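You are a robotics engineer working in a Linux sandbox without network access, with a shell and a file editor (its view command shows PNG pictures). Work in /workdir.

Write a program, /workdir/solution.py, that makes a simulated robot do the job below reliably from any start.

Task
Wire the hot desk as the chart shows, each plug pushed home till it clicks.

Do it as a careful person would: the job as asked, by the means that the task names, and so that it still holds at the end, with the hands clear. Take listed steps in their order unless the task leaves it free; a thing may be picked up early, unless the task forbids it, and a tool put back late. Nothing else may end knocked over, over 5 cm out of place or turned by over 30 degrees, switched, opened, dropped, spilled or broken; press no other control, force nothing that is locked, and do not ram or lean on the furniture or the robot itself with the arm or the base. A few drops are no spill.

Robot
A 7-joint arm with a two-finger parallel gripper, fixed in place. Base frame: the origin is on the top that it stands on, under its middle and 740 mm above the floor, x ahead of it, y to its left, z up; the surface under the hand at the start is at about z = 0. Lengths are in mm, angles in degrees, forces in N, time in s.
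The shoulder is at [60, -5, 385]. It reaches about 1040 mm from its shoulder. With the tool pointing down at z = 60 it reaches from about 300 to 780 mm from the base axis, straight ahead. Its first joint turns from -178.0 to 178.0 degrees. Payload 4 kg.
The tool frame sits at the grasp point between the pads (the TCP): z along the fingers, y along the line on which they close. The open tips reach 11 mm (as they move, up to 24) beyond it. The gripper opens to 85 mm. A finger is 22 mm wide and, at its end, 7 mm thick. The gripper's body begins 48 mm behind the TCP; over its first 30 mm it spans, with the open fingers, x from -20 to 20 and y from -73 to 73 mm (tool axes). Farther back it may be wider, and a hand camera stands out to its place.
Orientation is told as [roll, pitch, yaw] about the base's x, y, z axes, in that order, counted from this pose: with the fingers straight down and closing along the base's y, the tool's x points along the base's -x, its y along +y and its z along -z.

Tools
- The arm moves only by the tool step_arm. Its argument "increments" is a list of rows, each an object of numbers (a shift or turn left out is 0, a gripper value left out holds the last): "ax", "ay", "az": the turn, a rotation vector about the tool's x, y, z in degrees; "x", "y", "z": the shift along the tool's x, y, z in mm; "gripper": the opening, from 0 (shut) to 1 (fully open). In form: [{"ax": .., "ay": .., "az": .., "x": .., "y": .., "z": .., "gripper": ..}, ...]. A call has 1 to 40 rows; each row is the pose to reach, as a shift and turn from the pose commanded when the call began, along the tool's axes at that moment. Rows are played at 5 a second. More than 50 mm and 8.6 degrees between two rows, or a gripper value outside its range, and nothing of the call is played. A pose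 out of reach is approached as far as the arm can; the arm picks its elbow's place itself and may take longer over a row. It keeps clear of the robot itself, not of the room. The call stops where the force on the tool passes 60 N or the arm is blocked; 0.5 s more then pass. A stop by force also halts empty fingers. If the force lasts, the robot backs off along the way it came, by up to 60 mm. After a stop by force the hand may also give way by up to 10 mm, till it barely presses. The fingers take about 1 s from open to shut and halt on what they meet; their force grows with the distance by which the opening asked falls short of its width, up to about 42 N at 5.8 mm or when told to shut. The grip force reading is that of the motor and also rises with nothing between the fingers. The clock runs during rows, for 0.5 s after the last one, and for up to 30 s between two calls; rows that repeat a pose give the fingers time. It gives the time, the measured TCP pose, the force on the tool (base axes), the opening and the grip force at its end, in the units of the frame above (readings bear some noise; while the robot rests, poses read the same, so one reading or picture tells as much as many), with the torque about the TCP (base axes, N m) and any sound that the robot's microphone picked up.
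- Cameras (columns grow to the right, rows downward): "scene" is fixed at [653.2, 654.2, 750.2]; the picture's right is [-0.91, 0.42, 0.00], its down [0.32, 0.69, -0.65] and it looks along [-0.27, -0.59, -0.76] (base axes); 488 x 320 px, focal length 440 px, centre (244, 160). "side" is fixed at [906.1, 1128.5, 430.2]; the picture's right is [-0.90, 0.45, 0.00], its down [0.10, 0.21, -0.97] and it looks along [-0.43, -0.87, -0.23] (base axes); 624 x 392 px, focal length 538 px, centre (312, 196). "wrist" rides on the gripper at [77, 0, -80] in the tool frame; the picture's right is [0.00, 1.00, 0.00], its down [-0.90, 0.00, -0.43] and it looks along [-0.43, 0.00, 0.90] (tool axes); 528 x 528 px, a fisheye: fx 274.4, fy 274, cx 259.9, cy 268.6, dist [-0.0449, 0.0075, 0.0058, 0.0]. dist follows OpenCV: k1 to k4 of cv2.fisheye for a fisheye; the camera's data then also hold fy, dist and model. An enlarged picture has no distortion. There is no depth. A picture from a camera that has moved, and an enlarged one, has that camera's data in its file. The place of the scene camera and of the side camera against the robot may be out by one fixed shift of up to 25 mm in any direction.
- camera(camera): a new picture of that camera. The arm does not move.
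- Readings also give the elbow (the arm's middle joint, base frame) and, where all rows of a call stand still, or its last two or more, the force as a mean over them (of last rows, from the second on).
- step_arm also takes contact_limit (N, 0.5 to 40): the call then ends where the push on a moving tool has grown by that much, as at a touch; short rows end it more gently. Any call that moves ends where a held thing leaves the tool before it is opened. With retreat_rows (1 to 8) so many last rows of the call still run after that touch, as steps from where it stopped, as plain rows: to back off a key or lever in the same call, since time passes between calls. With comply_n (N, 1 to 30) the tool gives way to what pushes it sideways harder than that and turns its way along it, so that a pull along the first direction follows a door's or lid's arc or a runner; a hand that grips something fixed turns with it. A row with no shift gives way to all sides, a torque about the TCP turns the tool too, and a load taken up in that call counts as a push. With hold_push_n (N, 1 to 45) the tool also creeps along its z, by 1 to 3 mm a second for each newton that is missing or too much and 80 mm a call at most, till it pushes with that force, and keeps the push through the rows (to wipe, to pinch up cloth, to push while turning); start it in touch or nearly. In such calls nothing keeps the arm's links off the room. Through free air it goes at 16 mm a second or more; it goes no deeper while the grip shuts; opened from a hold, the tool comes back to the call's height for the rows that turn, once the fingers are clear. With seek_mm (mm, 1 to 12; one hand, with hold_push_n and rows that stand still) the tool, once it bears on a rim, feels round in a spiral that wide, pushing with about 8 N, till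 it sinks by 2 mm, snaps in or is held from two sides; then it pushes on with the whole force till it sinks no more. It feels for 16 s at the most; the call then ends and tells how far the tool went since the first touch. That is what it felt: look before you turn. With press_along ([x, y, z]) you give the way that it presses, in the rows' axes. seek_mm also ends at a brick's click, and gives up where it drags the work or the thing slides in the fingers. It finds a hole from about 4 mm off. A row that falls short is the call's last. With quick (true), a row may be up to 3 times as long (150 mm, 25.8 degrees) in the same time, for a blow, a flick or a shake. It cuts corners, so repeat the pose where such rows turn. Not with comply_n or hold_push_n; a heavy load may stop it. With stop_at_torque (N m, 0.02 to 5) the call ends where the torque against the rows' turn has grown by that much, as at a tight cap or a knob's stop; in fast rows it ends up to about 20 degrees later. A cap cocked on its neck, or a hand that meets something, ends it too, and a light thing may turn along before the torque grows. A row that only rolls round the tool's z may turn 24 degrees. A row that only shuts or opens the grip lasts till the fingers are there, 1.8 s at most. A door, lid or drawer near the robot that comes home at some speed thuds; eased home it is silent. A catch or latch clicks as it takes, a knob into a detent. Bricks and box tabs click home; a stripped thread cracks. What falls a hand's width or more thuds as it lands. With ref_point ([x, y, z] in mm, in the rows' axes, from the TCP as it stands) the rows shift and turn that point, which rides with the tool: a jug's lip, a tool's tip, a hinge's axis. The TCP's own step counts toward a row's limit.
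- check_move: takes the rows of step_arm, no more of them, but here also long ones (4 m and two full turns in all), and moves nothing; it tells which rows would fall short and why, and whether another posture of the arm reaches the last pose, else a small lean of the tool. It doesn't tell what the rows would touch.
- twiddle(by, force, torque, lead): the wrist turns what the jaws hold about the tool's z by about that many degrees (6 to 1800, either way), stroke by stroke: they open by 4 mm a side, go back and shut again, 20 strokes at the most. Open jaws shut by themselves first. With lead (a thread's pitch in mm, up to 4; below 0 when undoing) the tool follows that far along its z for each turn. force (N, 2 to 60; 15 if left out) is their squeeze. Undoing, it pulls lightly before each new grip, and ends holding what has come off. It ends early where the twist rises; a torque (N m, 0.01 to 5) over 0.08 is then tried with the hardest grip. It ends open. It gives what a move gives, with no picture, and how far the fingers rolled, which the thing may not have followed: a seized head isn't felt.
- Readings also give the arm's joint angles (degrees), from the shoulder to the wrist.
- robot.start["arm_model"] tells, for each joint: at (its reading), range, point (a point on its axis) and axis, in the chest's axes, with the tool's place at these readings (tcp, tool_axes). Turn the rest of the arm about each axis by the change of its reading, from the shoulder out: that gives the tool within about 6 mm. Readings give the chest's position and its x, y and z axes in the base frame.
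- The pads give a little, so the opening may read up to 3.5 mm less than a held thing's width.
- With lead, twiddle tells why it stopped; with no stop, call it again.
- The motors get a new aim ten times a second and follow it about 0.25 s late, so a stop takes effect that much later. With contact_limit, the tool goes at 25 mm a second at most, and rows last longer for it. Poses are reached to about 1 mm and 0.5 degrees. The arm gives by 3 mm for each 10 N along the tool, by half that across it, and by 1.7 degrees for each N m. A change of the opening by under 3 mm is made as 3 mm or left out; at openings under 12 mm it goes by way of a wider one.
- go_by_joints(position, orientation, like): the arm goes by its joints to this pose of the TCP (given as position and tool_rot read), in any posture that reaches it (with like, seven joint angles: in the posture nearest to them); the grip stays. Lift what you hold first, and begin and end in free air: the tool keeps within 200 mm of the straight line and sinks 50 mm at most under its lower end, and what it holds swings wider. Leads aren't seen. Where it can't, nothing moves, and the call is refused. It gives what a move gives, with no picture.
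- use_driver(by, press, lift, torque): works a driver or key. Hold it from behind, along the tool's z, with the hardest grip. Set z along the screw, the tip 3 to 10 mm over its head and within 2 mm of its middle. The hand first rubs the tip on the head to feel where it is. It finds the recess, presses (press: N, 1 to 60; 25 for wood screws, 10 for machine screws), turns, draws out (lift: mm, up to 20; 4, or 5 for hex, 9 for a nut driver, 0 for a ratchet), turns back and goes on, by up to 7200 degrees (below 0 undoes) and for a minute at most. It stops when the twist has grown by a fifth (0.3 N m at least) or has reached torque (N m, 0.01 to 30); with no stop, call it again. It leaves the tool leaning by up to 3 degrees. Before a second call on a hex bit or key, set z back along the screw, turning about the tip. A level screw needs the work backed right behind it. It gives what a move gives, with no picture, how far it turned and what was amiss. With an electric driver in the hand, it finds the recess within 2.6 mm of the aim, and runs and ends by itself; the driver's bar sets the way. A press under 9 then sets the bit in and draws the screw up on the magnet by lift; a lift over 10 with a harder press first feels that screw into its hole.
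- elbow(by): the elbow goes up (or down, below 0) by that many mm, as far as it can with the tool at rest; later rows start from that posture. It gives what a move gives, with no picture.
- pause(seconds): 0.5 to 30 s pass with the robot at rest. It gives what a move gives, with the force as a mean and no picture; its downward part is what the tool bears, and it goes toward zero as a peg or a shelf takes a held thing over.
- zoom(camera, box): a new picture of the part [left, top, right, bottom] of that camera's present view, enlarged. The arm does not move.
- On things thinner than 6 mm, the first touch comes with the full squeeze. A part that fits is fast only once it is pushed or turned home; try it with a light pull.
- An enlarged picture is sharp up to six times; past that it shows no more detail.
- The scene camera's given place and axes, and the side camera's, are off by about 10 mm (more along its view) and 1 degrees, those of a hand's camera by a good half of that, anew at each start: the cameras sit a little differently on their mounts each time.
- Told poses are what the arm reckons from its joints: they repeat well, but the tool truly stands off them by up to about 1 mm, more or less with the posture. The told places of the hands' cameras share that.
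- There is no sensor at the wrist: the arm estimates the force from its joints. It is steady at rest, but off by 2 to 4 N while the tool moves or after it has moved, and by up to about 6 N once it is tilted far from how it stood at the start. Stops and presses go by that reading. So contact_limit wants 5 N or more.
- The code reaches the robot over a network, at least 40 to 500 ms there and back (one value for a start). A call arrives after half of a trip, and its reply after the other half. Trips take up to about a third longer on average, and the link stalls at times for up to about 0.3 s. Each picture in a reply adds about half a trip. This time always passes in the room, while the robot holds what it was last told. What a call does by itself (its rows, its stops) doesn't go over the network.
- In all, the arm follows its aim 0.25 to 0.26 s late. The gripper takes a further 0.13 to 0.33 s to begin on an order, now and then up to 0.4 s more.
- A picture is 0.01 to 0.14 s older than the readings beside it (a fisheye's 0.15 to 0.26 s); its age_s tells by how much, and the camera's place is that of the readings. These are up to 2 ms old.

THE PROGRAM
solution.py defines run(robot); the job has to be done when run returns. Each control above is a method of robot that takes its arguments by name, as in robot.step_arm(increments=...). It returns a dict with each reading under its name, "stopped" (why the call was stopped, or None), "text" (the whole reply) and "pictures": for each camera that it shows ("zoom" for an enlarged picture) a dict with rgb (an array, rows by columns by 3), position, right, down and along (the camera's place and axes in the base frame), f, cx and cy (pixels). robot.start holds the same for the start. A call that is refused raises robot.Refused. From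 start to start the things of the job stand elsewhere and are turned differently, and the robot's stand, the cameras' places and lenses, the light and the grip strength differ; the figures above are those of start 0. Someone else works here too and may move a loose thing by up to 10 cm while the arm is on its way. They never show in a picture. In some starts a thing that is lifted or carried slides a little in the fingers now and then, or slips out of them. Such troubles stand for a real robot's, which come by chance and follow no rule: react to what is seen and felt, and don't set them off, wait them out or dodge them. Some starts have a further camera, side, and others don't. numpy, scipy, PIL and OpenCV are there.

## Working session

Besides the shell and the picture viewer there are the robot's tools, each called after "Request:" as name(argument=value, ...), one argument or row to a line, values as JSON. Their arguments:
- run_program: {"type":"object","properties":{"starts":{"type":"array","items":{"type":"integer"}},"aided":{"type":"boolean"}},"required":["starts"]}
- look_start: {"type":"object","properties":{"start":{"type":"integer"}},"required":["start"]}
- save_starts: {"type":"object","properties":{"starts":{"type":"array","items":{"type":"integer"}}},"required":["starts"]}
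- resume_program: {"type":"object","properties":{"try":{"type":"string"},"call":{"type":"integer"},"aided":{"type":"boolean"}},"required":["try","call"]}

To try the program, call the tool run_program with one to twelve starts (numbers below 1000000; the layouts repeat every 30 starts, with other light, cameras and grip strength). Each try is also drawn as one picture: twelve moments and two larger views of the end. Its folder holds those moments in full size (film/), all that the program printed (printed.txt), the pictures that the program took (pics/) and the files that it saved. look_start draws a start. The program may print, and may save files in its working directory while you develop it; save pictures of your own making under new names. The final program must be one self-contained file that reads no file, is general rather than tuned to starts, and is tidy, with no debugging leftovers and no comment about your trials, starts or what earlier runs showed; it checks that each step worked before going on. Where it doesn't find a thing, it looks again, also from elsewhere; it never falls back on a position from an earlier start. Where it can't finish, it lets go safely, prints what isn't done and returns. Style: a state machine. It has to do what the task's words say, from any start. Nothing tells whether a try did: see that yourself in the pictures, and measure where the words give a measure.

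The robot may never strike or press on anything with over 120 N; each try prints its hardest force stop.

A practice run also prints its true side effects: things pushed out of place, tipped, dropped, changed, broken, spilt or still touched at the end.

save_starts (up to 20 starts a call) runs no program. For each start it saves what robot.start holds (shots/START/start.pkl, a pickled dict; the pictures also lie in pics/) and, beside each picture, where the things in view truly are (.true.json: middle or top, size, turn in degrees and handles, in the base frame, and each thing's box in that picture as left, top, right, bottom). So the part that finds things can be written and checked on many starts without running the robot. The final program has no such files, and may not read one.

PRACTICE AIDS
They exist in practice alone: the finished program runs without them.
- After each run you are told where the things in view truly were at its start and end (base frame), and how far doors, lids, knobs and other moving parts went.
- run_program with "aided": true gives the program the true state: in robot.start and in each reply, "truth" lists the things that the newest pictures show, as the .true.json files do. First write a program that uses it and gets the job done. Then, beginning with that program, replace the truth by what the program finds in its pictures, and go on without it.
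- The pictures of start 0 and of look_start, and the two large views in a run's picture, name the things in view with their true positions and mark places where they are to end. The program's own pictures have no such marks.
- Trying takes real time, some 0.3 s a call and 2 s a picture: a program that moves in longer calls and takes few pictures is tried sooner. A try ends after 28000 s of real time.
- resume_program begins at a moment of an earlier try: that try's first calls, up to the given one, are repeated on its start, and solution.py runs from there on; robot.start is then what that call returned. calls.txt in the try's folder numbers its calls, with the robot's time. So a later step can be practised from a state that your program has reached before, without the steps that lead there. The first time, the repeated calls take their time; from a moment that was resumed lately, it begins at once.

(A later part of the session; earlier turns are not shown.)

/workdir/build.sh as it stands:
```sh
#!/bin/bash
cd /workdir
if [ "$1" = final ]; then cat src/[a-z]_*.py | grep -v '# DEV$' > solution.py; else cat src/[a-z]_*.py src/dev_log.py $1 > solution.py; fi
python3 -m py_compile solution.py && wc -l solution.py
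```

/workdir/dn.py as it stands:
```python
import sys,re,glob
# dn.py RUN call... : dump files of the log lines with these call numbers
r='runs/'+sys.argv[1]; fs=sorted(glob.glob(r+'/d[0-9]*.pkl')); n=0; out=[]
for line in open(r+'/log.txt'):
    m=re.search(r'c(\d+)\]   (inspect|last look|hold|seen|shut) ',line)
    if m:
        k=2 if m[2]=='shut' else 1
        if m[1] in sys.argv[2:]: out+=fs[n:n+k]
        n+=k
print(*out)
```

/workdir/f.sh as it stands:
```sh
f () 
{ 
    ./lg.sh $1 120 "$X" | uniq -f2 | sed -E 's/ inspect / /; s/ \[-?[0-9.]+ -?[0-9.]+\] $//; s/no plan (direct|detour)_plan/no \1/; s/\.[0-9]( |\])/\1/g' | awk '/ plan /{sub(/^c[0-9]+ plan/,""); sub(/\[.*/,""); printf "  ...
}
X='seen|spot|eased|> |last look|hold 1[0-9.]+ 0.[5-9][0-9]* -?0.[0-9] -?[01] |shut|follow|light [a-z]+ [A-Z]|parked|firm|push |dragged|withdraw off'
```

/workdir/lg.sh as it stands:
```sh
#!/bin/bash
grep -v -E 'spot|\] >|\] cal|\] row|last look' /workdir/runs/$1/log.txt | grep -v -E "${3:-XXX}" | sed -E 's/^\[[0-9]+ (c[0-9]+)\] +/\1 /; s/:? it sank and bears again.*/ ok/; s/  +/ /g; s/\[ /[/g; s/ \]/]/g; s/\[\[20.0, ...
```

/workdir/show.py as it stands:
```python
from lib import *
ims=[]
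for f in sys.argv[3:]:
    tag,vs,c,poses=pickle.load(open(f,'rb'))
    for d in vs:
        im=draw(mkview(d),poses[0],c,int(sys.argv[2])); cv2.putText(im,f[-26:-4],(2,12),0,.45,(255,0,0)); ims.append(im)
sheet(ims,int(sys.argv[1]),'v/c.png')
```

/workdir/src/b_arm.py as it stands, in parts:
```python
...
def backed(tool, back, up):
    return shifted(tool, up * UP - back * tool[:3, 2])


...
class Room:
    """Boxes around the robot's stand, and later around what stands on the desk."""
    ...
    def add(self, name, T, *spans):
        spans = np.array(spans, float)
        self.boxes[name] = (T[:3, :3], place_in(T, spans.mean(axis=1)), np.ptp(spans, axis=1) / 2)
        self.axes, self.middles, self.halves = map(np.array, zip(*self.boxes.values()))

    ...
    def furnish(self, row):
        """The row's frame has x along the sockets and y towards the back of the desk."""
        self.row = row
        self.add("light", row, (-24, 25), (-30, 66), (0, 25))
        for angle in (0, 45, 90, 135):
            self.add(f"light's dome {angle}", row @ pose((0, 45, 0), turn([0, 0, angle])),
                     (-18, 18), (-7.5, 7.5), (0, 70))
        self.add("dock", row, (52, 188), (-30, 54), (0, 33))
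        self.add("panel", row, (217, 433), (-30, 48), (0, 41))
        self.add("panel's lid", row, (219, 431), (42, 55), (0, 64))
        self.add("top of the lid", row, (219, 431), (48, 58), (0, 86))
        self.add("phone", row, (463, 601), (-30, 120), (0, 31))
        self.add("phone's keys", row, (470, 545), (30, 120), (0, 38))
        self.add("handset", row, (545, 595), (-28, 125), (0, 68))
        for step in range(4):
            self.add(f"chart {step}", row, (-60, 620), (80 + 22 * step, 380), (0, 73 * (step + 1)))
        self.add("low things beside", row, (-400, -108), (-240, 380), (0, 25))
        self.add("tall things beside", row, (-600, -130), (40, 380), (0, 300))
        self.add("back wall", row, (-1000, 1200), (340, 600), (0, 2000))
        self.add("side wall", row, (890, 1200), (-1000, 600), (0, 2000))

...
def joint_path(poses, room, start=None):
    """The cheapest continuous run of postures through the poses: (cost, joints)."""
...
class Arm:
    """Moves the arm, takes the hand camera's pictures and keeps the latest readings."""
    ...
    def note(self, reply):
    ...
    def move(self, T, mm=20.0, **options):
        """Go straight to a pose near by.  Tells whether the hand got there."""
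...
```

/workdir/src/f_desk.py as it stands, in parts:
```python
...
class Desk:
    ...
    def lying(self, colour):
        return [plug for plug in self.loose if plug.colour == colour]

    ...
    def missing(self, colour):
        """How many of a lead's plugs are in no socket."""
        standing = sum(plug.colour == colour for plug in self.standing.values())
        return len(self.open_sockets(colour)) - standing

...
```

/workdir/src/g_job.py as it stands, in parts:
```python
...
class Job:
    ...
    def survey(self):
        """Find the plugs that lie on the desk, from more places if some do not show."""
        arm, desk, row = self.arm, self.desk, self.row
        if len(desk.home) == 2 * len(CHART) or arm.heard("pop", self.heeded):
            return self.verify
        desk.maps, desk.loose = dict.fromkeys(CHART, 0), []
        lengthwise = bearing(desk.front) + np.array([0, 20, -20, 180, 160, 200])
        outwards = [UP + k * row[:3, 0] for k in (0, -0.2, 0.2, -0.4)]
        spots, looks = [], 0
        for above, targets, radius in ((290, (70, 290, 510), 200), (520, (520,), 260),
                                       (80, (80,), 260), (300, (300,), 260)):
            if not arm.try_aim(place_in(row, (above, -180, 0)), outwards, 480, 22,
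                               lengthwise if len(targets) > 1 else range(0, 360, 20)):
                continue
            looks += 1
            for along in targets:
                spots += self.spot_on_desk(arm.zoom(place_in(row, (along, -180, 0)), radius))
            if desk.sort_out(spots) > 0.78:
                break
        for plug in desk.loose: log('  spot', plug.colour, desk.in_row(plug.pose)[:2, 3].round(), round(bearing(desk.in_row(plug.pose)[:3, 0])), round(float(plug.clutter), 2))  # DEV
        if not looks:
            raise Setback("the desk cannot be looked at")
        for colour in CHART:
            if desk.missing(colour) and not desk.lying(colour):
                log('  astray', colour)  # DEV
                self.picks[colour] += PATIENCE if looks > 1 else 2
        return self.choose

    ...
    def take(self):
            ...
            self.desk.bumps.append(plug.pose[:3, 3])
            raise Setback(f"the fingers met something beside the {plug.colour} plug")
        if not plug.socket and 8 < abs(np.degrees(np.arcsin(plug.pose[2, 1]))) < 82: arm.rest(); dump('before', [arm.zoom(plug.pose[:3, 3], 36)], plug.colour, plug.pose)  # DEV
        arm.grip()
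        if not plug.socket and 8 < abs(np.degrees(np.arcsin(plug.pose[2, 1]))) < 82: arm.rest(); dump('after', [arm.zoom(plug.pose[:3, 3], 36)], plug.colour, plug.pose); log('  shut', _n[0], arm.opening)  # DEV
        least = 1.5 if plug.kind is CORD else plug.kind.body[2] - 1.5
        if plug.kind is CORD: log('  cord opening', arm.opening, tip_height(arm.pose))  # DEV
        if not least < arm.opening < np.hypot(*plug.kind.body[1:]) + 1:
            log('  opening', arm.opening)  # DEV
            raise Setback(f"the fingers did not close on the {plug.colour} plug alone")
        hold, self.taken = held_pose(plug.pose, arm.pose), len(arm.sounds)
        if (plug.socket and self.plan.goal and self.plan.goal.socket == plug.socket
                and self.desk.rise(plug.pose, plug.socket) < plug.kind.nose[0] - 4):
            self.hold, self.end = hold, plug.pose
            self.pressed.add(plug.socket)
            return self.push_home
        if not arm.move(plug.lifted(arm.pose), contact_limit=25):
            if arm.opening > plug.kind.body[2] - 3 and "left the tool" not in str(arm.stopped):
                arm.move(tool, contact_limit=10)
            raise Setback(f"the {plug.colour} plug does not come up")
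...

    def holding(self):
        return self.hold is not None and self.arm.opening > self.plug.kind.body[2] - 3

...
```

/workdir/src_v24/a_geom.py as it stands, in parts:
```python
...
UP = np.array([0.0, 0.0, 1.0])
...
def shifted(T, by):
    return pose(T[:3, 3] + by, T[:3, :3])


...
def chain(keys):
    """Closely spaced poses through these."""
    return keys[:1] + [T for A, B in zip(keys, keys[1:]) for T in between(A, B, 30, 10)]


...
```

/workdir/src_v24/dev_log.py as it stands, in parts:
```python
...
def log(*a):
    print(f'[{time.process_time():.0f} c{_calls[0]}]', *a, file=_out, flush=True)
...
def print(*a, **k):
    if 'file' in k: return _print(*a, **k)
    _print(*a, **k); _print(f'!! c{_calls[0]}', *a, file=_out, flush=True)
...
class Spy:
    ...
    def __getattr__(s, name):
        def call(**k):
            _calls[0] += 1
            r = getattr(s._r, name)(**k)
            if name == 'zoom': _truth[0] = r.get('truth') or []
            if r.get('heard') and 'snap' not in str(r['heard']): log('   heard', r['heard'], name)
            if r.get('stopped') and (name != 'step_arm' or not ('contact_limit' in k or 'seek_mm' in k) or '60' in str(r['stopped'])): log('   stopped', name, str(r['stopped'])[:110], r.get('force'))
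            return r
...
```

```bash
cd /workdir; cp -r src src_v25; . f.sh; f 037_start222 | head -60; echo; grep -n -B25 -A6 "stopped" runs/037_start222/log.txt | cut -c1-200 | grep -v spot | head -60
```

```text
c58 drift [1 -0 0] looks 7 n 43 9 miss 0 0 row [636 162 0] -134.9
c76 black 0 [539 -70 5] 2 -> ('panel POWER', True) 
c131 black 0 [57 -84 5] -174 -> ('dock POWER', True) 
c184 yellow 0 [127 -113 6] 180 -> ('dock DATA', False) 
c219 yellow dock DATA 1 [119 0 49] -73 -> ('panel PHONE', True) 
c255 no direct yellow [392 -86.] -22
c269 yellow 0 [392 -86 6] -22 -> (None, False) 
c309 yellow 0 [449 -204 6] -54 -> ('dock DATA', False) 
c346 yellow dock DATA 1 [120 0 49] -176 -> ('phone LINE', True) 
c394 white 0 [-32 -176 4] -176 -> ('light USB', True) 
c449 white 0 [259 -107 4] -37 -> ('dock USB', True) 
c464 hold 15 0 1 -1 
c473 hold 15 0 1 -1 
c490 no direct blue [458 -240.] -8
c502 blue 0 [456 -239 6] -3 -> (None, False) 
c538 blue 0 [441 -189 6] -1 -> ('dock DATA', False) 
c574 blue dock DATA 1 [120 -0 49] 119 -> ('panel DATA', True) 
!! c589 take: the blue plug has slipped out
c609 no direct blue [-104 -54.] -98
c609 no detour blue [-104 -54.] -98
c619 blue 0 [22 -222 6] -77 -> ('dock DATA', False) 
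c653 blue dock DATA 0 [119 0 49] 5 -> ('panel DATA', True) 
c705 no direct blue [-102 -54.] -90
c705 no detour blue [-102 -54.] -90
c711 blue panel DATA 0 [299 0 52] -35 -> HOIST 
c726 heard pop step_arm
!! c726 take: the blue plug does not come up
!! c742 The blue plug has come loose from panel DATA.
c765 no direct blue [-104 -54.] -98
c765 no detour blue [-104 -54.] -98 ->c765 no plan hoist_plan blue  ->c765 no plan hoist_plan blue  ->c765 no plan hoist_plan blue 
!! c765 choose: no plug can be taken to its socket
c782 no direct blue [-104 -54.] -98
c782 no detour blue [-104 -54.] -98 ->c782 no plan hoist_plan blue  ->c782 no plan hoist_plan blue 
!! c782 choose: no plug can be taken to its socket
c799 no direct blue [-104 -54.] -98
c799 no detour blue [-104 -54.] -98 ->c799 no plan hoist_plan blue  ->c799 no plan hoist_plan blue 
!! c799 choose: no plug can be taken to its socket
c816 no direct blue [-104 -54.] -98
c816 no detour blue [-104 -54.] -98 ->c816 no plan hoist_plan blue  ->c816 no plan hoist_plan blue  ->c816 no plan hoist_plan blue 
!! c816 choose: no plug can be taken to its socket
c833 no direct blue [-104 -54.] -98
c833 no detour blue [-104 -54.] -98 ->c833 no plan hoist_plan blue  ->c833 no plan hoist_plan blue  ->c833 no plan hoist_plan blue 
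!! c833 choose: no plug can be taken to its socket
c850 no direct blue [-104 -54.] -98
c850 no detour blue [-104 -54.] -98 ->c850 no plan hoist_plan blue  ->c850 no plan hoist_plan blue  ->c850 no plan hoist_plan blue 
!! c850 choose: no plug can be taken to its socket
c867 no direct blue [-104 -54.] -98
c867 no detour blue [-104 -54.] -98 ->c867 no plan hoist_plan blue  ->c867 no plan hoist_plan blue  ->c867 no plan hoist_plan blue 
!! c867 choose: no plug can be taken to its socket
c884 no direct blue [-104 -54.] -98
c884 no detour blue [-104 -54.] -98 ->c884 no plan hoist_plan blue  ->c884 no plan hoist_plan blue  ->c884 no plan hoist_plan blue 
!! c884 choose: no plug can be taken to its socket
c901 no direct blue [-104 -54.] -98
c901 no detour blue [-104 -54.] -98 ->c901 no plan hoist_plan blue  ->c901 no plan hoist_plan blue 
!! c901 choose: no plug can be taken to its socket
c918 no direct blue [-104 -54.] -98
c918 no detour blue [-104 -54.] -98 ->c918 no plan hoist_plan blue  ->c918 no plan hoist_plan blue  ->c918 no plan hoist_plan blue 
!! c918 choose: no plug can be taken to its socket
c935 no direct blue [-104 -54.] -98
```

```bash
cd /workdir && sed -n '/c574\]/,/c765\]/p' runs/037_start222/log.txt | cut -c1-170 | grep -v seen | head -70; sed -n 584,591p runs/037_start222/calls.txt;  sed -n 720,730p runs/037_start222/calls.txt; grep -n -i -E "235|stop" runs/037_start222/calls.txt | head; ls runs/037_start222/ | grep -v -E '^[ds][0-9]'
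```

```text
[107 c574]   inspect blue dock DATA 1.0 [120.03  -0.14  49.98] 119 [-89.39  -0.3 ] [[20.0, 20.0], [20.0, 20.0]]
[110 c574]   plan ('panel DATA', True) [ 0.5   0.01 -0.87]
[110 c574] > take
[110 c585]   last look 0.92 [-0.2   0.41 -0.21] [-0.03  0.62 -0.2 ]
!! c589 take: the blue plug has slipped out
[110 c589] > recover
[110 c592] > survey
[112 c609]   spot blue [  24. -222.] -75 0.05
[112 c609]   spot blue [-104.  -54.] -98 0.05
[112 c609] > choose
[112 c609]   no plan direct_plan blue [-104.  -54.] -98
[113 c609]   no plan detour_plan blue [-104.  -54.] -98
[113 c609] > inspect
[115 c619]   inspect blue  0.98 [  22.99 -222.73    6.15] -77 [-0.6   0.74] [[20.0, 20.0], [20.0, 20.0]]
[115 c619]   plan ('dock DATA', False) [ 0.18 -0.79 -0.58]
[115 c619] > take
[115 c629]   last look 0.93 [ 0.04  0.39 -0.01] [-0.1   0.01 -0.08]
[116 c634]   hold 14.8 0.62 0.3 0 
[116 c634] > carry
[116 c640] > insert
[117 c643]   hold 14.8 0.69 0.0 0 
[117 c645]   light dock DATA 8.3 [-0.08 -0.44]
[117 c646] > park
[117 c647]   parked 8.4
[117 c647] > release
[117 c647]   eased [0.7  0.42 5.62] 8.4
[117 c648]   eased, open [ 3.1   0.47 -1.64] 8.4
[117 c650] > choose
[118 c650] > inspect
[120 c653]   inspect blue dock DATA 0.97 [119.07   0.32  49.43] 5 [-88.85   1.14] [[20.0, 20.0], [20.0, 20.0]]
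[121 c653]   plan ('panel DATA', True) [ 0.28 -0.   -0.96]
[121 c653] > take
[121 c663]   last look 0.91 [-1.25 -0.39  1.16] [0.11 2.1  1.7 ]
[121 c668]   hold 12.8 0.53 -0.2 0 
[121 c668] > carry
[122 c672] > insert
[122 c675]   hold 13.3 0.52 -0.9 0 
[122 c677]   light panel DATA 6.2 [-0.29  0.12]
[123 c678] > push_home
[123 c680]   push panel DATA 22 0 7.3 [] [-0.43  0.19]
[123 c681]   push panel DATA 25 0 7.5 [] [-0.14  0.12]
[123 c682]   push panel DATA 25 3 7.7 [] [0.39 0.33]
[123 c683]   push panel DATA 25 -3 13.1 ['snap'] [-1.67  0.19]
[123 c686] > release
[123 c686]   eased [-2.87 -1.82  6.58] 13.1
[123 c687]   eased, open [-1.03 -0.87  0.15] 12.9
[123 c689] > survey
[125 c705]   spot blue [-102.  -54.] -90 0.08
[125 c705] > choose
[125 c705]   no plan direct_plan blue [-102.  -54.] -90
[125 c705]   no plan detour_plan blue [-102.  -54.] -90
[126 c705] > inspect
[128 c711]   inspect blue panel DATA 0.78 [299.54   0.32  52.77] -35 [-88.46  -1.25] [[20.0, 20.0], [20.0, 20.0]]
[128 c711]   plan HOIST [-0.24 -0.02 -0.97]
[128 c711] > take
[128 c723]   last look 0.7 [ 0.15 -0.06 -0.15] [-0.35 -0.51  0.06]
[128 c726]    heard pop step_arm
!! c726 take: the blue plug does not come up
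[128 c726] > recover
[128 c727] > survey
[128 c727] > verify
!! c742 The blue plug has come loose from panel DATA.
[130 c747] > survey
[132 c765]   spot blue [-104.  -54.] -98 0.03
584 1255.4 s pause
585 1255.7 s zoom
586 1258.9 s step_arm
587 1262.0 s step_arm
588 1264.9 s step_arm
589 1266.3 s pause
590 1268.8 s step_arm
591 1271.9 s step_arm
720 1549.3 s step_arm
721 1550.6 s step_arm
722 1552.0 s pause
723 1552.4 s zoom
724 1555.5 s step_arm
725 1560.0 s step_arm
726 1562.0 s step_arm
727 1564.5 s step_arm
728 1566.8 s go_by_joints
729 1569.1 s go_by_joints
730 1573.4 s go_by_joints
120:120 235.0 s zoom
235:235 498.3 s go_by_joints
1082:1082 2235.6 s go_by_joints
1143:1143 2350.1 s zoom
1144:1144 2350.9 s zoom
1145:1145 2351.8 s zoom
1146:1146 2356.1 s go_by_joints
1147:1147 2357.4 s go_by_joints
1148:1148 2358.8 s pause
1149:1149 2359.2 s zoom
calls.txt
film
film.png
log.txt
pics
printed.txt
solution.py
```

View /workdir/runs/037_start222/film.png

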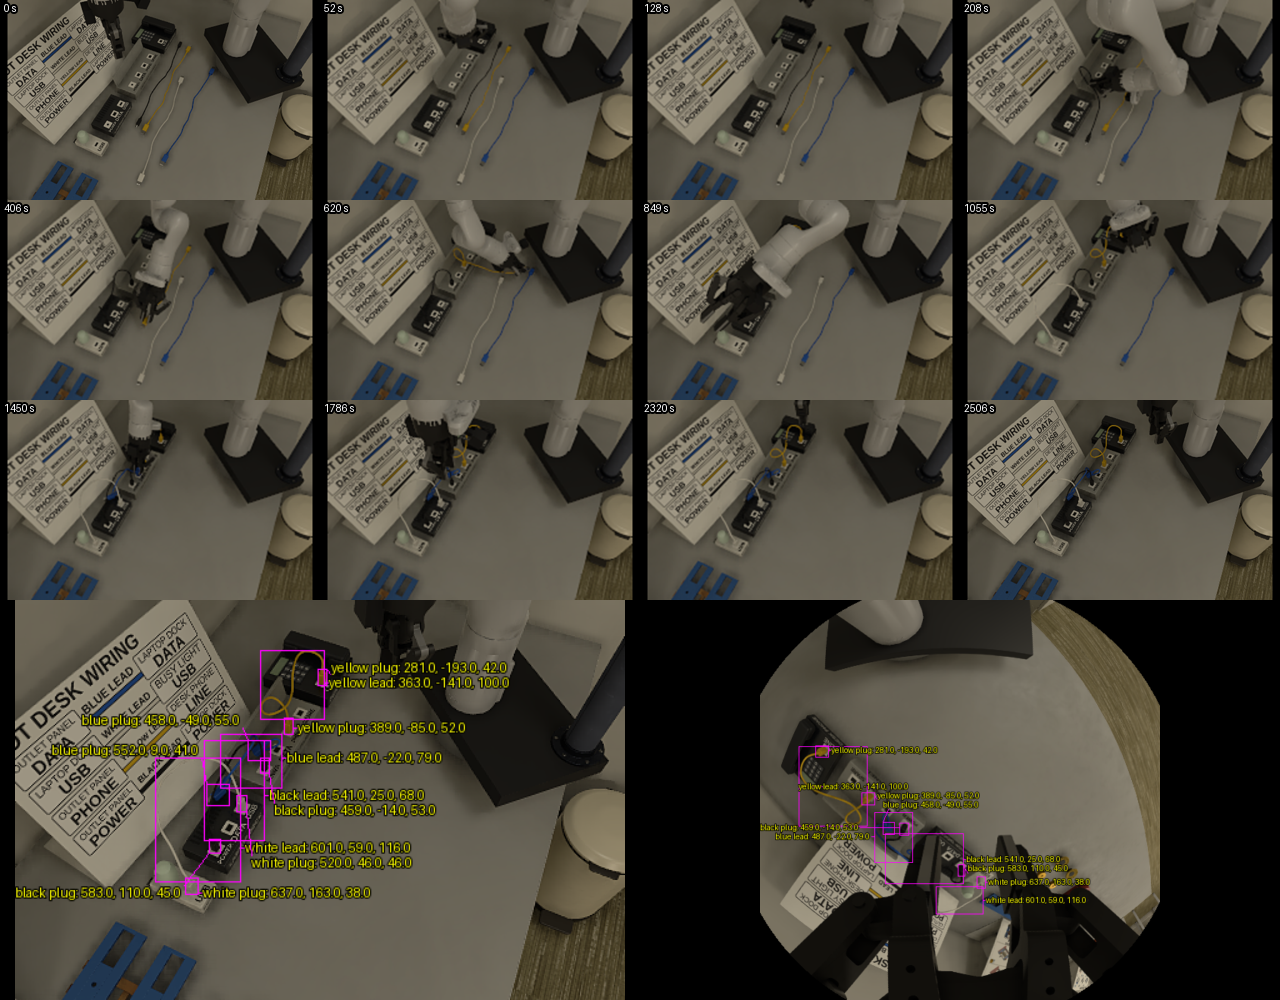

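```bash
cd /workdir && for r in runs/02[3478]_* runs/034_* runs/037_*; do grep -B3 -A1 -E "\]    stopped" $r/log.txt | grep -E "stopped|\] >|^!!|heard" | cut -c1-200 | sed -E "s/^\[[0-9]+ //; s/the commanded pose.*measured one//" | tr '\n' '|' | sed "s/^/${r#runs/}: /; s/$/\n/" | cut -c1-700; done | grep -v '^$'
```

```text
023_start109: c103] > take|c117]    stopped step_arm stopped in row 5: the held thing left the tool;  [0.3, -0.1, 1.8]|c118]    stopped step_arm stopped in row 2: the force on the tool passed its limit at 60 N (the readings are from after the stop); the c [1.7, -1.6, 1.7]|!! c119 take: the yellow plug does not come up|c377]    stopped step_arm stopped in row 9: the force on the tool passed its limit at 60 N (the readings are from after the stop); the c [1.7, -2.1, 0.7]|c380]    stopped step_arm stopped in row 9: the arm was blocked;  [3.4, -0.7, 2.7]|
024_start122: c1160] > take|c1172]    stopped step_arm stopped in row 3: the force on the tool passed its limit at 60 N (the readings are from after the stop); the c [0.7, -0.6, 0.4]|
024_start123: c402] > drag|c407]    stopped step_arm stopped in row 2: the force on the tool passed its limit at 60 N (the readings are from after the stop); the c [2.5, 3.0, 5.4]|
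028_start161: c324] > drag|c330]    stopped step_arm stopped in row 12: the force on the tool passed its limit at 60 N (the readings are from after the stop); the  [-2.0, -0.1, 0.2]|c330]   dragged 11.899999999999999 [-2.  -0.1  0.2] stopped in row 12: the force on the tool passed its limit at 60 N (the readings are from after the stop); the commanded pose is now the measure|
028_start163: c163] > take|c178]    stopped step_arm stopped in row 1: the force on the tool passed its limit at 200 N (the readings are from after the stop); the  [0.7, 1.6, -2.5]|
028_start164: c112] > take|c127]    stopped step_arm stopped in row 2: the force on the tool passed its limit at 60 N (the readings are from after the stop); the c [-2.5, 0.4, 7.5]|!! c128 take: the yellow plug does not come up|
028_start166: c826] > choose|c826] > drag|c838]    stopped step_arm stopped in row 12: the force on the tool passed its limit at 60 N (the readings are from after the stop); the  [-0.8, -0.8, 0.6]|c838]   dragged 11.500182770071426 [-0.8 -0.8  0.6] stopped in row 12: the force on the tool passed its limit at 60 N (the readings are from after the stop); the commanded pose is now the measure|
034_start203: c594] > drag|c603]    stopped step_arm stopped in row 7: the force on the tool passed its limit at 60 N (the readings are from after the stop); the c [0.5, 1.8, 2.3]|c603]   dragged 16.40029243153526 [0.5 1.8 2.3] stopped in row 7: the force on the tool passed its limit at 60 N (the readings are from after the stop); |
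034_start206: c1050] > choose|c1050] > drag|c1058]    stopped step_arm stopped in row 6: the force on the tool passed its limit at 60 N (the readings are from after the stop); the c [1.6, -2.0, 0.0]|c1058]   dragged 14.900036554081094 [ 1.6 -2.   0. ] stopped in row 6: the force on the tool passed its limit at 60 N (the readings are from after the stop); the commanded pose is now the measure|c1439] > take|c1452]    heard thud step_arm|c1452]    stopped step_arm stopped in row 2: the force on the tool passed its limit at 60 N (the readings are from after the stop); the c [2.9, -0.8, -0.4]|!! c1452 take: the yellow plug does not come up|
034_start208: c806] > drag|c816]    stopped step_arm stopped in row 5: the held thing left the tool;  [-0.3, -1.1, 1.5]|c816]   dragged 31.90036553964177 [-0.3 -1.1  1.5] stopped in row 5: the held thing left the tool; |
037_start224: c499] > carry|c506]    stopped go_by_joints the held thing left the tool;  [2.2, 2.1, -0.2]|!! c506 carry: the arm was held up on its way (the held thing left the tool; )|
037_start233: c490] > drag|c503]    stopped step_arm stopped in row 8: the force on the tool passed its limit at 60 N (the readings are from after the stop); the c [-0.1, 1.2, 0.8]|c503]   dragged 12.100292431535262 [-0.1  1.2  0.8] stopped in row 8: the force on the tool passed its limit at 60 N (the readings are from after the stop); the commanded pose is now the measured |
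037_start237: c247] > take|c256]    stopped step_arm stopped in row 5: the force on the tool passed its limit at 60 N (the readings are from after the stop); the c [2.0, 0.1, 3.1]|
```

```bash
cd /workdir && sed -i "s/or '60' in str(r\['stopped'\]))/or 'passed its limit' in str(r['stopped']) or 'left the tool' in str(r['stopped']))/" src/dev_log.py && cat > src/dev_x.py <<'E'
def bare_arm(robot):
    arm = Arm.__new__(Arm); arm.robot = robot; arm.sounds = []; arm.trail = []; arm.room = Room(); arm.note(robot.start); return arm
def run(robot):
    arm = bare_arm(robot)
    print(arm.opening, arm.pose)
    p0 = arm.pose
    arm.move(backed(arm.pose, 0, 45), contact_limit=25)
    print(arm.stopped, arm.sounds, arm.opening, (arm.pose - p0)[:3, 3], arm.force)
    robot.camera(camera='wrist')
E
./build.sh src/dev_x.py
```

```text
2302 solution.py
```

Request:
resume_program(
  try="037_start222",
  call=725,
)

```text
start 222: the program ran to its end; ended at 1564 s after 2 calls; force stops 0; side effects: blue lead a is still touched; blue lead is still touched; picture: runs/038_start222/film.png
truly, at the start (base frame, mm): blue lead middle [293.0, 143.0, 3.0]; blue plug middle [443.0, 279.0, 7.0], turned -48.0 degrees; blue plug middle [143.0, 7.0, 7.0], turned 132.0 degrees; white lead middle [403.0, 158.0, 2.0]; white plug middle [534.0, 310.0, 5.0], turned -41.0 degrees; white plug middle [273.0, 5.0, 5.0], turned 139.0 degrees; yellow lead middle [324.0, 10.0, 3.0]; yellow plug middle [467.0, 154.0, 7.0], turned -45.0 degrees; yellow plug middle [181.0, -133.0, 7.0], turned 135.0 degrees; black lead middle [343.0, -23.0, 3.0]; black plug middle [480.0, 122.0, 6.0], turned -43.0 degrees; black plug middle [205.0, -169.0, 6.0], turned 137.0 degrees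; wiring chart middle [651.0, -83.0, 140.0], turned -142.0 degrees
truly, at the end (base frame, mm): blue lead middle [480.0, -24.0, 99.0]; blue plug middle [426.0, -49.0, 84.0], turned -136.0 degrees; blue plug middle [550.0, 14.0, 42.0], turned 4.0 degrees; white lead middle [608.0, 55.0, 105.0]; white plug middle [637.0, 163.0, 38.0], turned 45.0 degrees; white plug middle [520.0, 46.0, 46.0], turned 45.0 degrees; yellow lead middle [363.0, -141.0, 100.0]; yellow plug middle [389.0, -85.0, 52.0], turned 46.0 degrees; yellow plug middle [281.0, -193.0, 42.0], turned -135.0 degrees; black lead middle [541.0, 27.0, 72.0]; black plug middle [583.0, 110.0, 45.0], turned -135.0 degrees; black plug middle [459.0, -14.0, 53.0], turned 45.0 degrees; wiring chart middle [651.0, -83.0, 140.0], turned -142.0 degrees
14.5 [[ -0.68  -0.71   0.15 420.6 ]
 [ -0.69   0.7    0.18 -51.9 ]
 [ -0.24   0.02  -0.97  72.3 ]
 [  0.     0.     0.     1.  ]]
None ['pop'] 13.3 [ 0.6 -0.5 43.1] [-1.1 -2.  -1.5]
```

```bash
cd /workdir && . f.sh; for s in 234 224 233; do echo "== $s"; f 037_start$s | cut -c1-125; echo; done; grep -h "spot" runs/037_*/log.txt runs/034_*/log.txt | sed -E 's/.*spot (\w+) \[ *(-?[0-9]+)\. +(-?[0-9]+)\. *\].*/\1 \2 \3/' | awk '$2<-70' | sort | uniq -c | sort -k3n | head -40 | tr '\n' ';'
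```

```text
== 234

c51 drift [0 0 0] looks 7 n 40 9 miss 0 0 row [285 384 0] -0.0
c70 black 0 [143 -65 6] 170 -> ('panel POWER', True) 
c122 black 0 [497 -134 6] -46 [-0 -0] [[13.0, 20], [20.0, 20]] -> ('dock POWER', True) 
c176 yellow 0 [607 -137 6] -11 -> ('panel SPARE', False) 
c219 yellow panel SPARE 1 [399 0 58] -87 -> (None, False) 
c250 no direct yellow [400 -104.] -128
c264 white 0 [-39 -130 5] 177 -> ('light USB', True) 
c277 hold 16 0 1 0 
c317 white 0 [268 -123 6] -44 -> ('dock USB', True) 
c333 hold 16 0 1 0 
c360 no direct yellow [402 -104.] -128
c370 yellow 0 [225 -126 7] -107 -> ('panel PHONE', False) 
c402 hold 12 0 -7 0 
!! c402 insert: the yellow plug has shifted far in the fingers
c435 yellow 0 [366 -120 9] -41 -> ('panel SPARE', False) 
c471 seek 7 [-1 -0] ok
c484 yellow panel SPARE 1 [401 -0 57] 148 -> ('phone LINE', True) 
c522 no direct yellow [442 -104.] 128
c531 yellow 0 [440 -104 7] 131 -> (None, False) 
c548 heard pop go_by_joints
!! c575 The yellow plug has come loose from phone LINE.
c592 yellow 0 [435 -66 8] 90 -> ('panel SPARE', False) 
c612 hold 19 0 0 -32 
c627 seek 2.7
c628 back 3 [-0 2]
c633 hold 13 0 -3 33 
c644 hold 12 0 1 0 
c662 yellow dock DATA 0 [120 0 49] -171 -> ('phone LINE', True) 
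c713 yellow 0 [370 -143 8] -88 [-0 -47] [[2.5, 20], [2.5, 20]] -> ('panel PHONE', True) 
c734 opening 5.9
!! c734 take: the fingers did not close on the yellow plug alone
c754 yellow 0 [375 -145 8] -91 [-0 -48] [[2.5, 20], [2.5, 20]] -> ('panel PHONE', True) 
c773 opening 6.4
!! c773 take: the fingers did not close on the yellow plug alone
c798 drag touch yellow 22 [-0 1 2.]
c826 yellow 0 [369 -144 8] -92 [-0 -45] [[2.5, 20], [2.5, 20]] -> ('panel PHONE', True) 
c846 opening 5.3
!! c846 take: the fingers did not close on the yellow plug alone
c863 no direct yellow [372 -146.] -98
c875 yellow 0 [372 -146 8] -96 [-0 -46] [[2.5, 20], [2.5, 20]] -> ('panel PHONE', True) 
c895 opening 4.5
!! c895 take: the fingers did not close on the yellow plug alone
c923 drag touch yellow 22 [0 0 1]
c943 astray yellow
c949 yellow phone LINE 0 [500 -0 43] 46 -> HOIST 
!! c962 take: the yellow plug does not come up
c984 yellow phone LINE 0 [500 -0 46] 13 -> HOIST 
c996 heard pop step_arm
c1042 yellow 0 [107 -123 15] 133 [-24 14] [[2.5, 2], [20.0, 2]] -> ('panel SPARE', False) 
c1061 hold 14 0 -2 0 
c1088 yellow panel SPARE 0 [400 0 59] -110 -> ('phone LINE', True) 
c1110 hold 12 0 1 0 
c1143 yellow 0 [421 -80 8] -65 -> ('panel PHONE', True) 
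c1201 blue 0 [18 -197 6] 168 -> ('dock DATA', True) 
c1253 blue 0 [337 -196 6] -71 -> ('panel DATA', True) 
!! c1306 All plugs are home.

== 224

c50 drift [0 0 0] looks 7 n 39 9 miss 0 0 row [285 385 0] -0.0
c69 black 0 [535 -86 5] -1 -> ('panel POWER', True) 
c125 black 0 [65 -79 5] -166 -> ('dock POWER', True) 
c177 yellow 0 [497 -133 6] -1 -> ('panel SPARE', False) 
c219 yellow panel SPARE 1 [400 0 58] -131 -> ('phone LINE', True) 
c236 hold 14 0 -4 0 
c241 hold 14 0 -0 0 
c245 seek -10.5
c246 back -10 [4 2]
c251 hold 12 0 -2 0 
c255 seek -10.0
c256 back -9 [2 5]
!! c259 insert: something is in the way above phone LINE
c276 no direct yellow [268 -94.] -173
c287 yellow 0 [112 -100 6] 107 -> ('panel SPARE', False) 
c326 yellow panel SPARE 1 [400 -0 57] 130 -> ('phone LINE', True) 
c377 yellow 0 [327 -86 8] -26 [-0 63] [[2.5, 20], [2.5, 20]] -> (None, False) 
c393 opening 0.0
!! c393 take: the fingers did not close on the yellow plug alone
c410 yellow 0 [328 -87 8] -23 [-0 56] [[2.5, 20], [2.5, 20]] -> (None, False) 
c426 opening 0.0
!! c426 take: the fingers did not close on the yellow plug alone
c451 drag touch yellow 19 [0 0 0]
c480 yellow 0 [335 -101 8] -2 [-0 62] [[2.5, 20], [2.5, 20]] -> ('panel PHONE', True) 
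c499 hold 15 0 3 -6 
c506 stopped go_by_joints the held thing left the tool; the commanded pose is now the measured one [2.2, 2.1, -0]
!! c506 carry: the arm was held up on its way (the held thing left the tool; the commanded pose is now the measured one)
c529 yellow 0 [305 -118 7] -59 -> ('panel PHONE', True) 
c586 white 0 [67 -251 4] -170 -> ('light USB', True) 
c641 white 0 [257 -160 6] -47 [-5 7] [[2.5, 20], [20.0, 20]] -> ('dock USB', True) 
c666 hold 16 0 1 0 
c694 blue 0 [118 -186 6] -151 -> ('dock DATA', True) 
c747 blue 0 [342 -178 6] -69 -> ('panel DATA', True) 
!! c799 The black plug has come loose from panel POWER.
c817 black panel POWER 0 [250 -0 54] 94 -> ('panel POWER', True) 
!! c857 All plugs are home.

== 233

c68 drift [0 -0 0] looks 8 n 47 9 miss 0 0 row [742 197 0] -134.9
c73 no direct black [180 -60.] 172
c85 black 0 [180 -61 6] 173 -> (None, False) 
c123 yellow 0 [597 -112 6] 1 -> ('panel SPARE', False) 
c166 yellow panel SPARE 1 [399 -0 57] 47 -> ('phone LINE', True) 
c215 yellow 0 [232 -131 7] -160 [0 89] [[9.0, 20], [20.0, 20]] -> ('panel PHONE', True) 
c242 hold 12 0 1 0 
c246 seek 7 [-0 0] ok
c276 blue 0 [96 -95 6] -178 -> ('dock DATA', True) 
c336 blue 0 [418 -85 6] -5 [-2 0] [[20.0, 5], [20.0, 20]] -> ('panel DATA', True) 
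c385 no direct black [220 -56.] -143
c395 black 0 [221 -55 12] -158 -> (None, False) 
c440 black 0 [235 -110 8] -129 -> ('dock POWER', True) 
c479 no direct black [384 -54.] -30
c490 black 0 [385 -56 11] -17
c501 drag touch black 12 [-0 0 0]
c503 stopped step_arm stopped in row 8: the force on the tool passed its limit at 60 N (the readings are from after the 
c512 no direct black [396 -78.] -30
c524 black 0 [395 -79 8] -29 -> ('panel POWER', True) 
c580 white 0 [85 -144 5] 175 -> ('light USB', True) 
c633 white 0 [275 -103 5] -40 -> ('dock USB', True) 
c660 seek 4.7
!! c685 The blue plug has come loose from panel DATA.
c704 blue panel DATA 0 [300 0 54] -178 -> ('panel DATA', True) 
!! c745 All plugs are home.

      1 blue -104 -34;     42 blue -104 -54;      3 blue -102 -52;      4 blue -102 -34;      7 blue -102 -54;      1 blue -100 -34;      7 white -84 -142;      1 white -82 -142;      9 white -82 -144;      1 white -80 -144;      7 blue -72 -190;     10 blue -72 -188;
```

```bash
cd /workdir && python3 show.py 4 400 $(python3 dn.py 037_start234 713) $(python3 dn.py 037_start224 377 480) $(grep -E "last look" runs/037_start234/log.txt | awk '{print $2}' | tr -d 'c]' | awk '$1>713 && $1<740' | xargs python3 dn.py 037_start234) $(grep -E "last look" runs/037_start224/log.txt | awk '{print $2}' | tr -d 'c]' | awk '$1>377 && $1<400' | xargs python3 dn.py 037_start224); sed -n '/c713\]/,/c734\]/p' runs/037_start234/log.txt; sed -n '/c377\]/,/c393\]/p' runs/037_start224/log.txt
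```

```text
[224 c713]   inspect yellow  0.83 [ 370.07 -143.66    8.91] -88 [ -0.35 -47.76] [[2.5, 20.0], [2.5, 20.0]]
[226 c713]   plan ('panel PHONE', True) [ 0.16 -0.56 -0.81]
[226 c713] > take
[226 c728]   last look 0.87 [-0.27  0.01 -0.12] [-0.02 -0.19  0.  ]
[226 c734]   shut 60 5.9
[92 c377]   inspect yellow  0.81 [327.11 -86.36   8.52] -26 [-0.79 63.97] [[2.5, 20.0], [2.5, 20.0]]
[176 c377]   plan (None, False) [-0.01 -0.19 -0.98]
[176 c377] > take
[176 c387]   last look 0.78 [-0.52 -0.01  0.16] [-0.07 -0.28  0.03]
[176 c393]   shut 29 0.0
```

View /workdir/v/c.png

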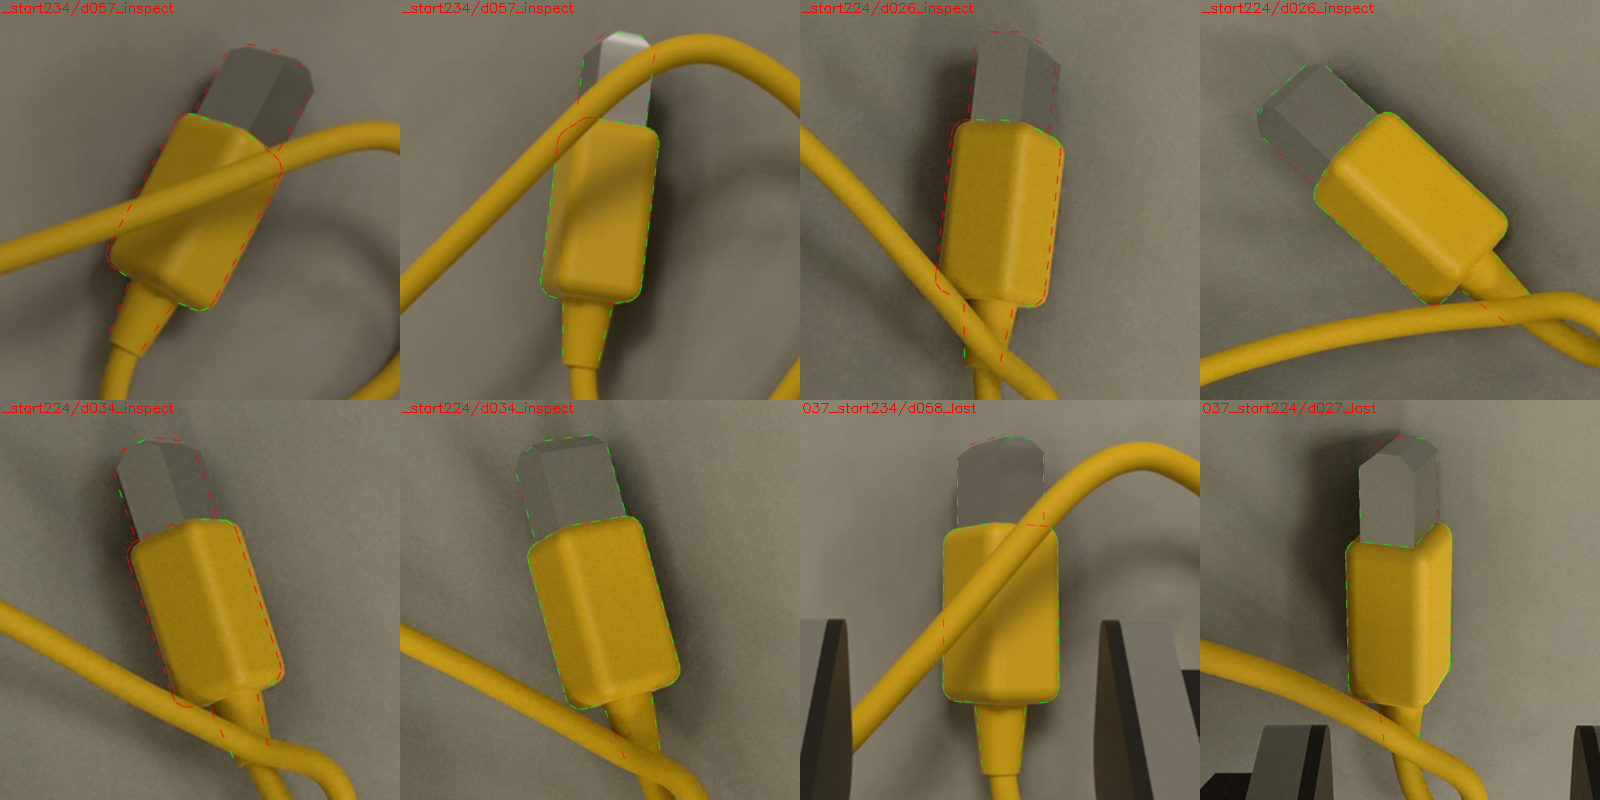

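```bash
cd /workdir && python3 - <<'E'
def rep(a,b):
    global s
    assert s.count(a)==1,(s.count(a),a); s=s.replace(a,b)
p='/workdir/src/b_arm.py'; s=open(p).read()
rep('''        self.add("tall things beside"''','''        self.add("plates beside", row, (-300, -93), (-69, 120), (0, 18))
        self.add("tall things beside"''')
open(p,'w').write(s)
p='/workdir/src/g_job.py'; s=open(p).read()
rep('''            if desk.missing(colour) and not desk.lying(colour):
''','''            seen = len(desk.lying(colour))
            if seen < desk.missing(colour) and (self.picks[colour] or not seen):
''')
rep('''            log('  opening', arm.opening)  # DEV
''','''            log('  opening', arm.opening)  # DEV
            if 3 < arm.opening < 8 and not plug.socket:
                self.draw_cord_aside()
''')
rep('''    def holding(self):''','''    def draw_cord_aside(self):
        """The fingers have caught a cord that loops over the plug: pull it gently out of the way."""
        arm = self.arm
        T = shifted(arm.pose, 60 * self.desk.front + 25 * UP)
        poses = chain([arm.pose, T])
        if joint_path(poses, self.room, arm.joints)[1] is not None:
            arm.move(T, contact_limit=7)

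    def holding(self):''')
open(p,'w').write(s)
E
. f.sh; for s in 216 236 226 237; do echo "== $s"; f 037_start$s | cut -c1-125 | grep -B3 -A2 '!!' | head -32; echo; done
```

```text
== 216
c342 seek 6.2
c365 white 0 [253 -138 4] -29 [0 -0] [[20.0, 5], [20.0, 20]] -> ('dock USB', True) 
c378 hold 16 0 0 0 
!! c378 take: the white plug has shifted far in the fingers
c409 white 0 [237 -182 4] -37 -> ('dock USB', True) 
c466 black 0 [267 -175 7] -81 -> ('panel POWER', True) 
!! c507 push_home: the black plug does not click into panel POWER
c532 black 0 [213 -134 10] -32 -> ('panel POWER', True) 
c553 hold 12 0 13 0 
!! c553 take: the black plug has shifted far in the fingers
c574 black 0 [237 -151 5] -38 -> ('panel POWER', True) 
c636 black 0 [108 -107 8] -70 -> ('dock POWER', True) 
c648 hold 12 0 2 0 
c685 blue 0 [124 -283 6] -171 -> ('panel DATA', True) 
c738 blue 0 [522 -180 6] -65 -> ('dock DATA', True) 
!! c787 All plugs are home.

== 236
c131 black 0 [100 -74 6] 165 -> ('dock POWER', True) 
c174 no direct yellow [444 -36.] 0
c190 yellow 0 [444 -37 7] -4 [0 -89] [[5.5, 20], [20.0, 20]] -> (None, False) 
!! c202 take: the yellow plug does not come up
c212 no direct yellow [452 -34.] 0
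c223 yellow 0 [452 -33 7] 0 [-0 89] [[5.5, 20], [20.0, 20]] -> (None, False) 
c234 opening 0.0
!! c234 take: the fingers did not close on the yellow plug alone
c236 withdraw stopped stopped in row 2: the force on the tool changed by as much as was asked; the commanded pose now li
c254 white 0 [-79 -143 5] 175 -> ('light USB', True) 
--
c528 blue 0 [329 -218 6] -3 -> ('panel DATA', True) 
c581 blue 0 [48 -133 6] -137 -> ('dock DATA', True) 
c612 seek 7 [-0 -0] ok
!! c637 All plugs are home.

== 226
c112 black 0 [83 -62 6] 171 -> ('panel POWER', True) 
c164 black 0 [435 -108 7] -7 [-7 2] [[2.5, 20], [20.0, 20]] -> ('dock POWER', True) 
c177 hold 12 0 10 0 
!! c177 take: the black plug has shifted far in the fingers
c202 black 0 [513 -121 6] -35 -> ('dock POWER', True) 
c246 no direct yellow [606 -58.] 15
--
c552 blue 0 [94 -305 6] -170 -> ('dock DATA', True) 
c577 hold 14 0 1 0 
c609 blue 0 [364 -162 6] -60 -> ('panel DATA', True) 
!! c660 All plugs are home.

== 237
c247 white 0 [289 -119 5] -19 [0 2] [[20.0, 2], [20.0, 20]] -> ('dock USB', True) 
c256 stopped step_arm stopped in row 5: the force on the tool passed its limit at 60 N (the readings are from after the 
c259 hold 16 0 1 0 
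!! c275 push_home: the white plug does not click into dock USB
c309 white 0 [297 -119 5] -10 [0 0] [[20.0, 2], [20.0, 20]] -> ('dock USB', True) 
c331 hold 16 0 1 0 
--
c485 yellow panel DATA 0 [299 0 58] -33 -> ('phone LINE', True) 
c532 blue 0 [200 -73 16] -111 -> ('dock DATA', True) 
c584 blue 0 [-7 -92 7] -158 -> ('panel DATA', True) 
!! c656 All plugs are home.
```

```bash
cd /workdir && sed -n '/c466\]/,/c507 /p' runs/037_start216/log.txt | cut -c1-130; sed -n '/c247\]/,/c275 /p' runs/037_start237/log.txt | cut -c1-130; grep -h -E "hold " runs/037_*/log.txt | awk '{s=$6<0?-$6:$6; if (s>3) print}' | cut -c1-60
```

```text
[103 c466]   inspect black  0.68 [ 267.08 -175.02    7.13] -81 [ 1.34 62.23] [[20.0, 20.0], [20.0, 20.0]]
[104 c466]   plan ('panel POWER', True) [-0.01 -0.7  -0.72]
[104 c466] > take
[104 c479]   last look 0.85 [-0.02  0.    0.05] [-0.08  0.32  0.01]
[104 c485]   shut 36 12.9
[105 c488]   hold 12.3 0.65 -0.2 0 
[105 c488] > carry
[105 c493] > insert
[106 c496]   hold 12.3 0.8 -0.7 0 
[106 c498]   light panel POWER 5.7 [-0.77 -0.01]
[106 c499] > push_home
[106 c501]   push panel POWER 22 0 13.3 [] [-1.1  -0.39]
[106 c502]   push panel POWER 25 0 13.4 [] [-1.19 -0.34]
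[106 c503]   push panel POWER 25 -3 12.8 [] [-0.99 -0.3 ]
[106 c504]   push panel POWER 25 -6 12.0 [] [ 0.01 -0.44]
[106 c505]   push panel POWER 31 0 13.3 [] [-1.34 -0.42]
[106 c506]   push panel POWER 31 3 13.7 [] [-1.85 -0.35]
[106 c507]   push panel POWER 31 -3 12.9 [] [-1.01 -0.28]
!! c507 push_home: the black plug does not click into panel POWER
[33 c247]   inspect white  0.9 [ 289.41 -119.12    5.47] -19 [0.16 2.38] [[20.0, 2.5], [20.0, 20.0]]
[34 c247]   plan ('dock USB', True) [ 0.78 -0.26 -0.57]
[34 c247] > take
[34 c254]   last look 0.98 [-0.02  0.73  0.  ] [0.12 0.02 0.19]
[34 c256]    stopped step_arm stopped in row 5: the force on the tool passed its limit at 60 N (the readings are from after the st
[35 c259]   hold 16.1 0.48 1.3 0 
[35 c259] > carry
[35 c265] > insert
[36 c268]   hold 16.1 0.52 -0.4 0 
[36 c270]   light dock USB 12.7 [-0.58 -0.1 ]
[36 c271] > push_home
[36 c273]   push dock USB 22 0 12.8 [] [-0.86 -0.13]
[36 c274]   push dock USB 25 0 12.8 [] [-0.92 -0.14]
[36 c275]   push dock USB 25 3 13.6 [] [-0.66 -0.89]
!! c275 push_home: the white plug does not click into dock USB
[137 c553]   hold 12.0 0.83 13.0 0 
[29 c236]   hold 14.1 0.42 -4.3 0 
[195 c499]   hold 15.3 0.52 3.8 -6 
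[30 c177]   hold 12.3 0.94 10.4 0 
[49 c402]   hold 12.9 0.36 -7.9 0 
[214 c633]   hold 13.2 0.53 -3.3 33 
```

```bash
cd /workdir && ./build.sh
```

```text
2305 solution.py
```

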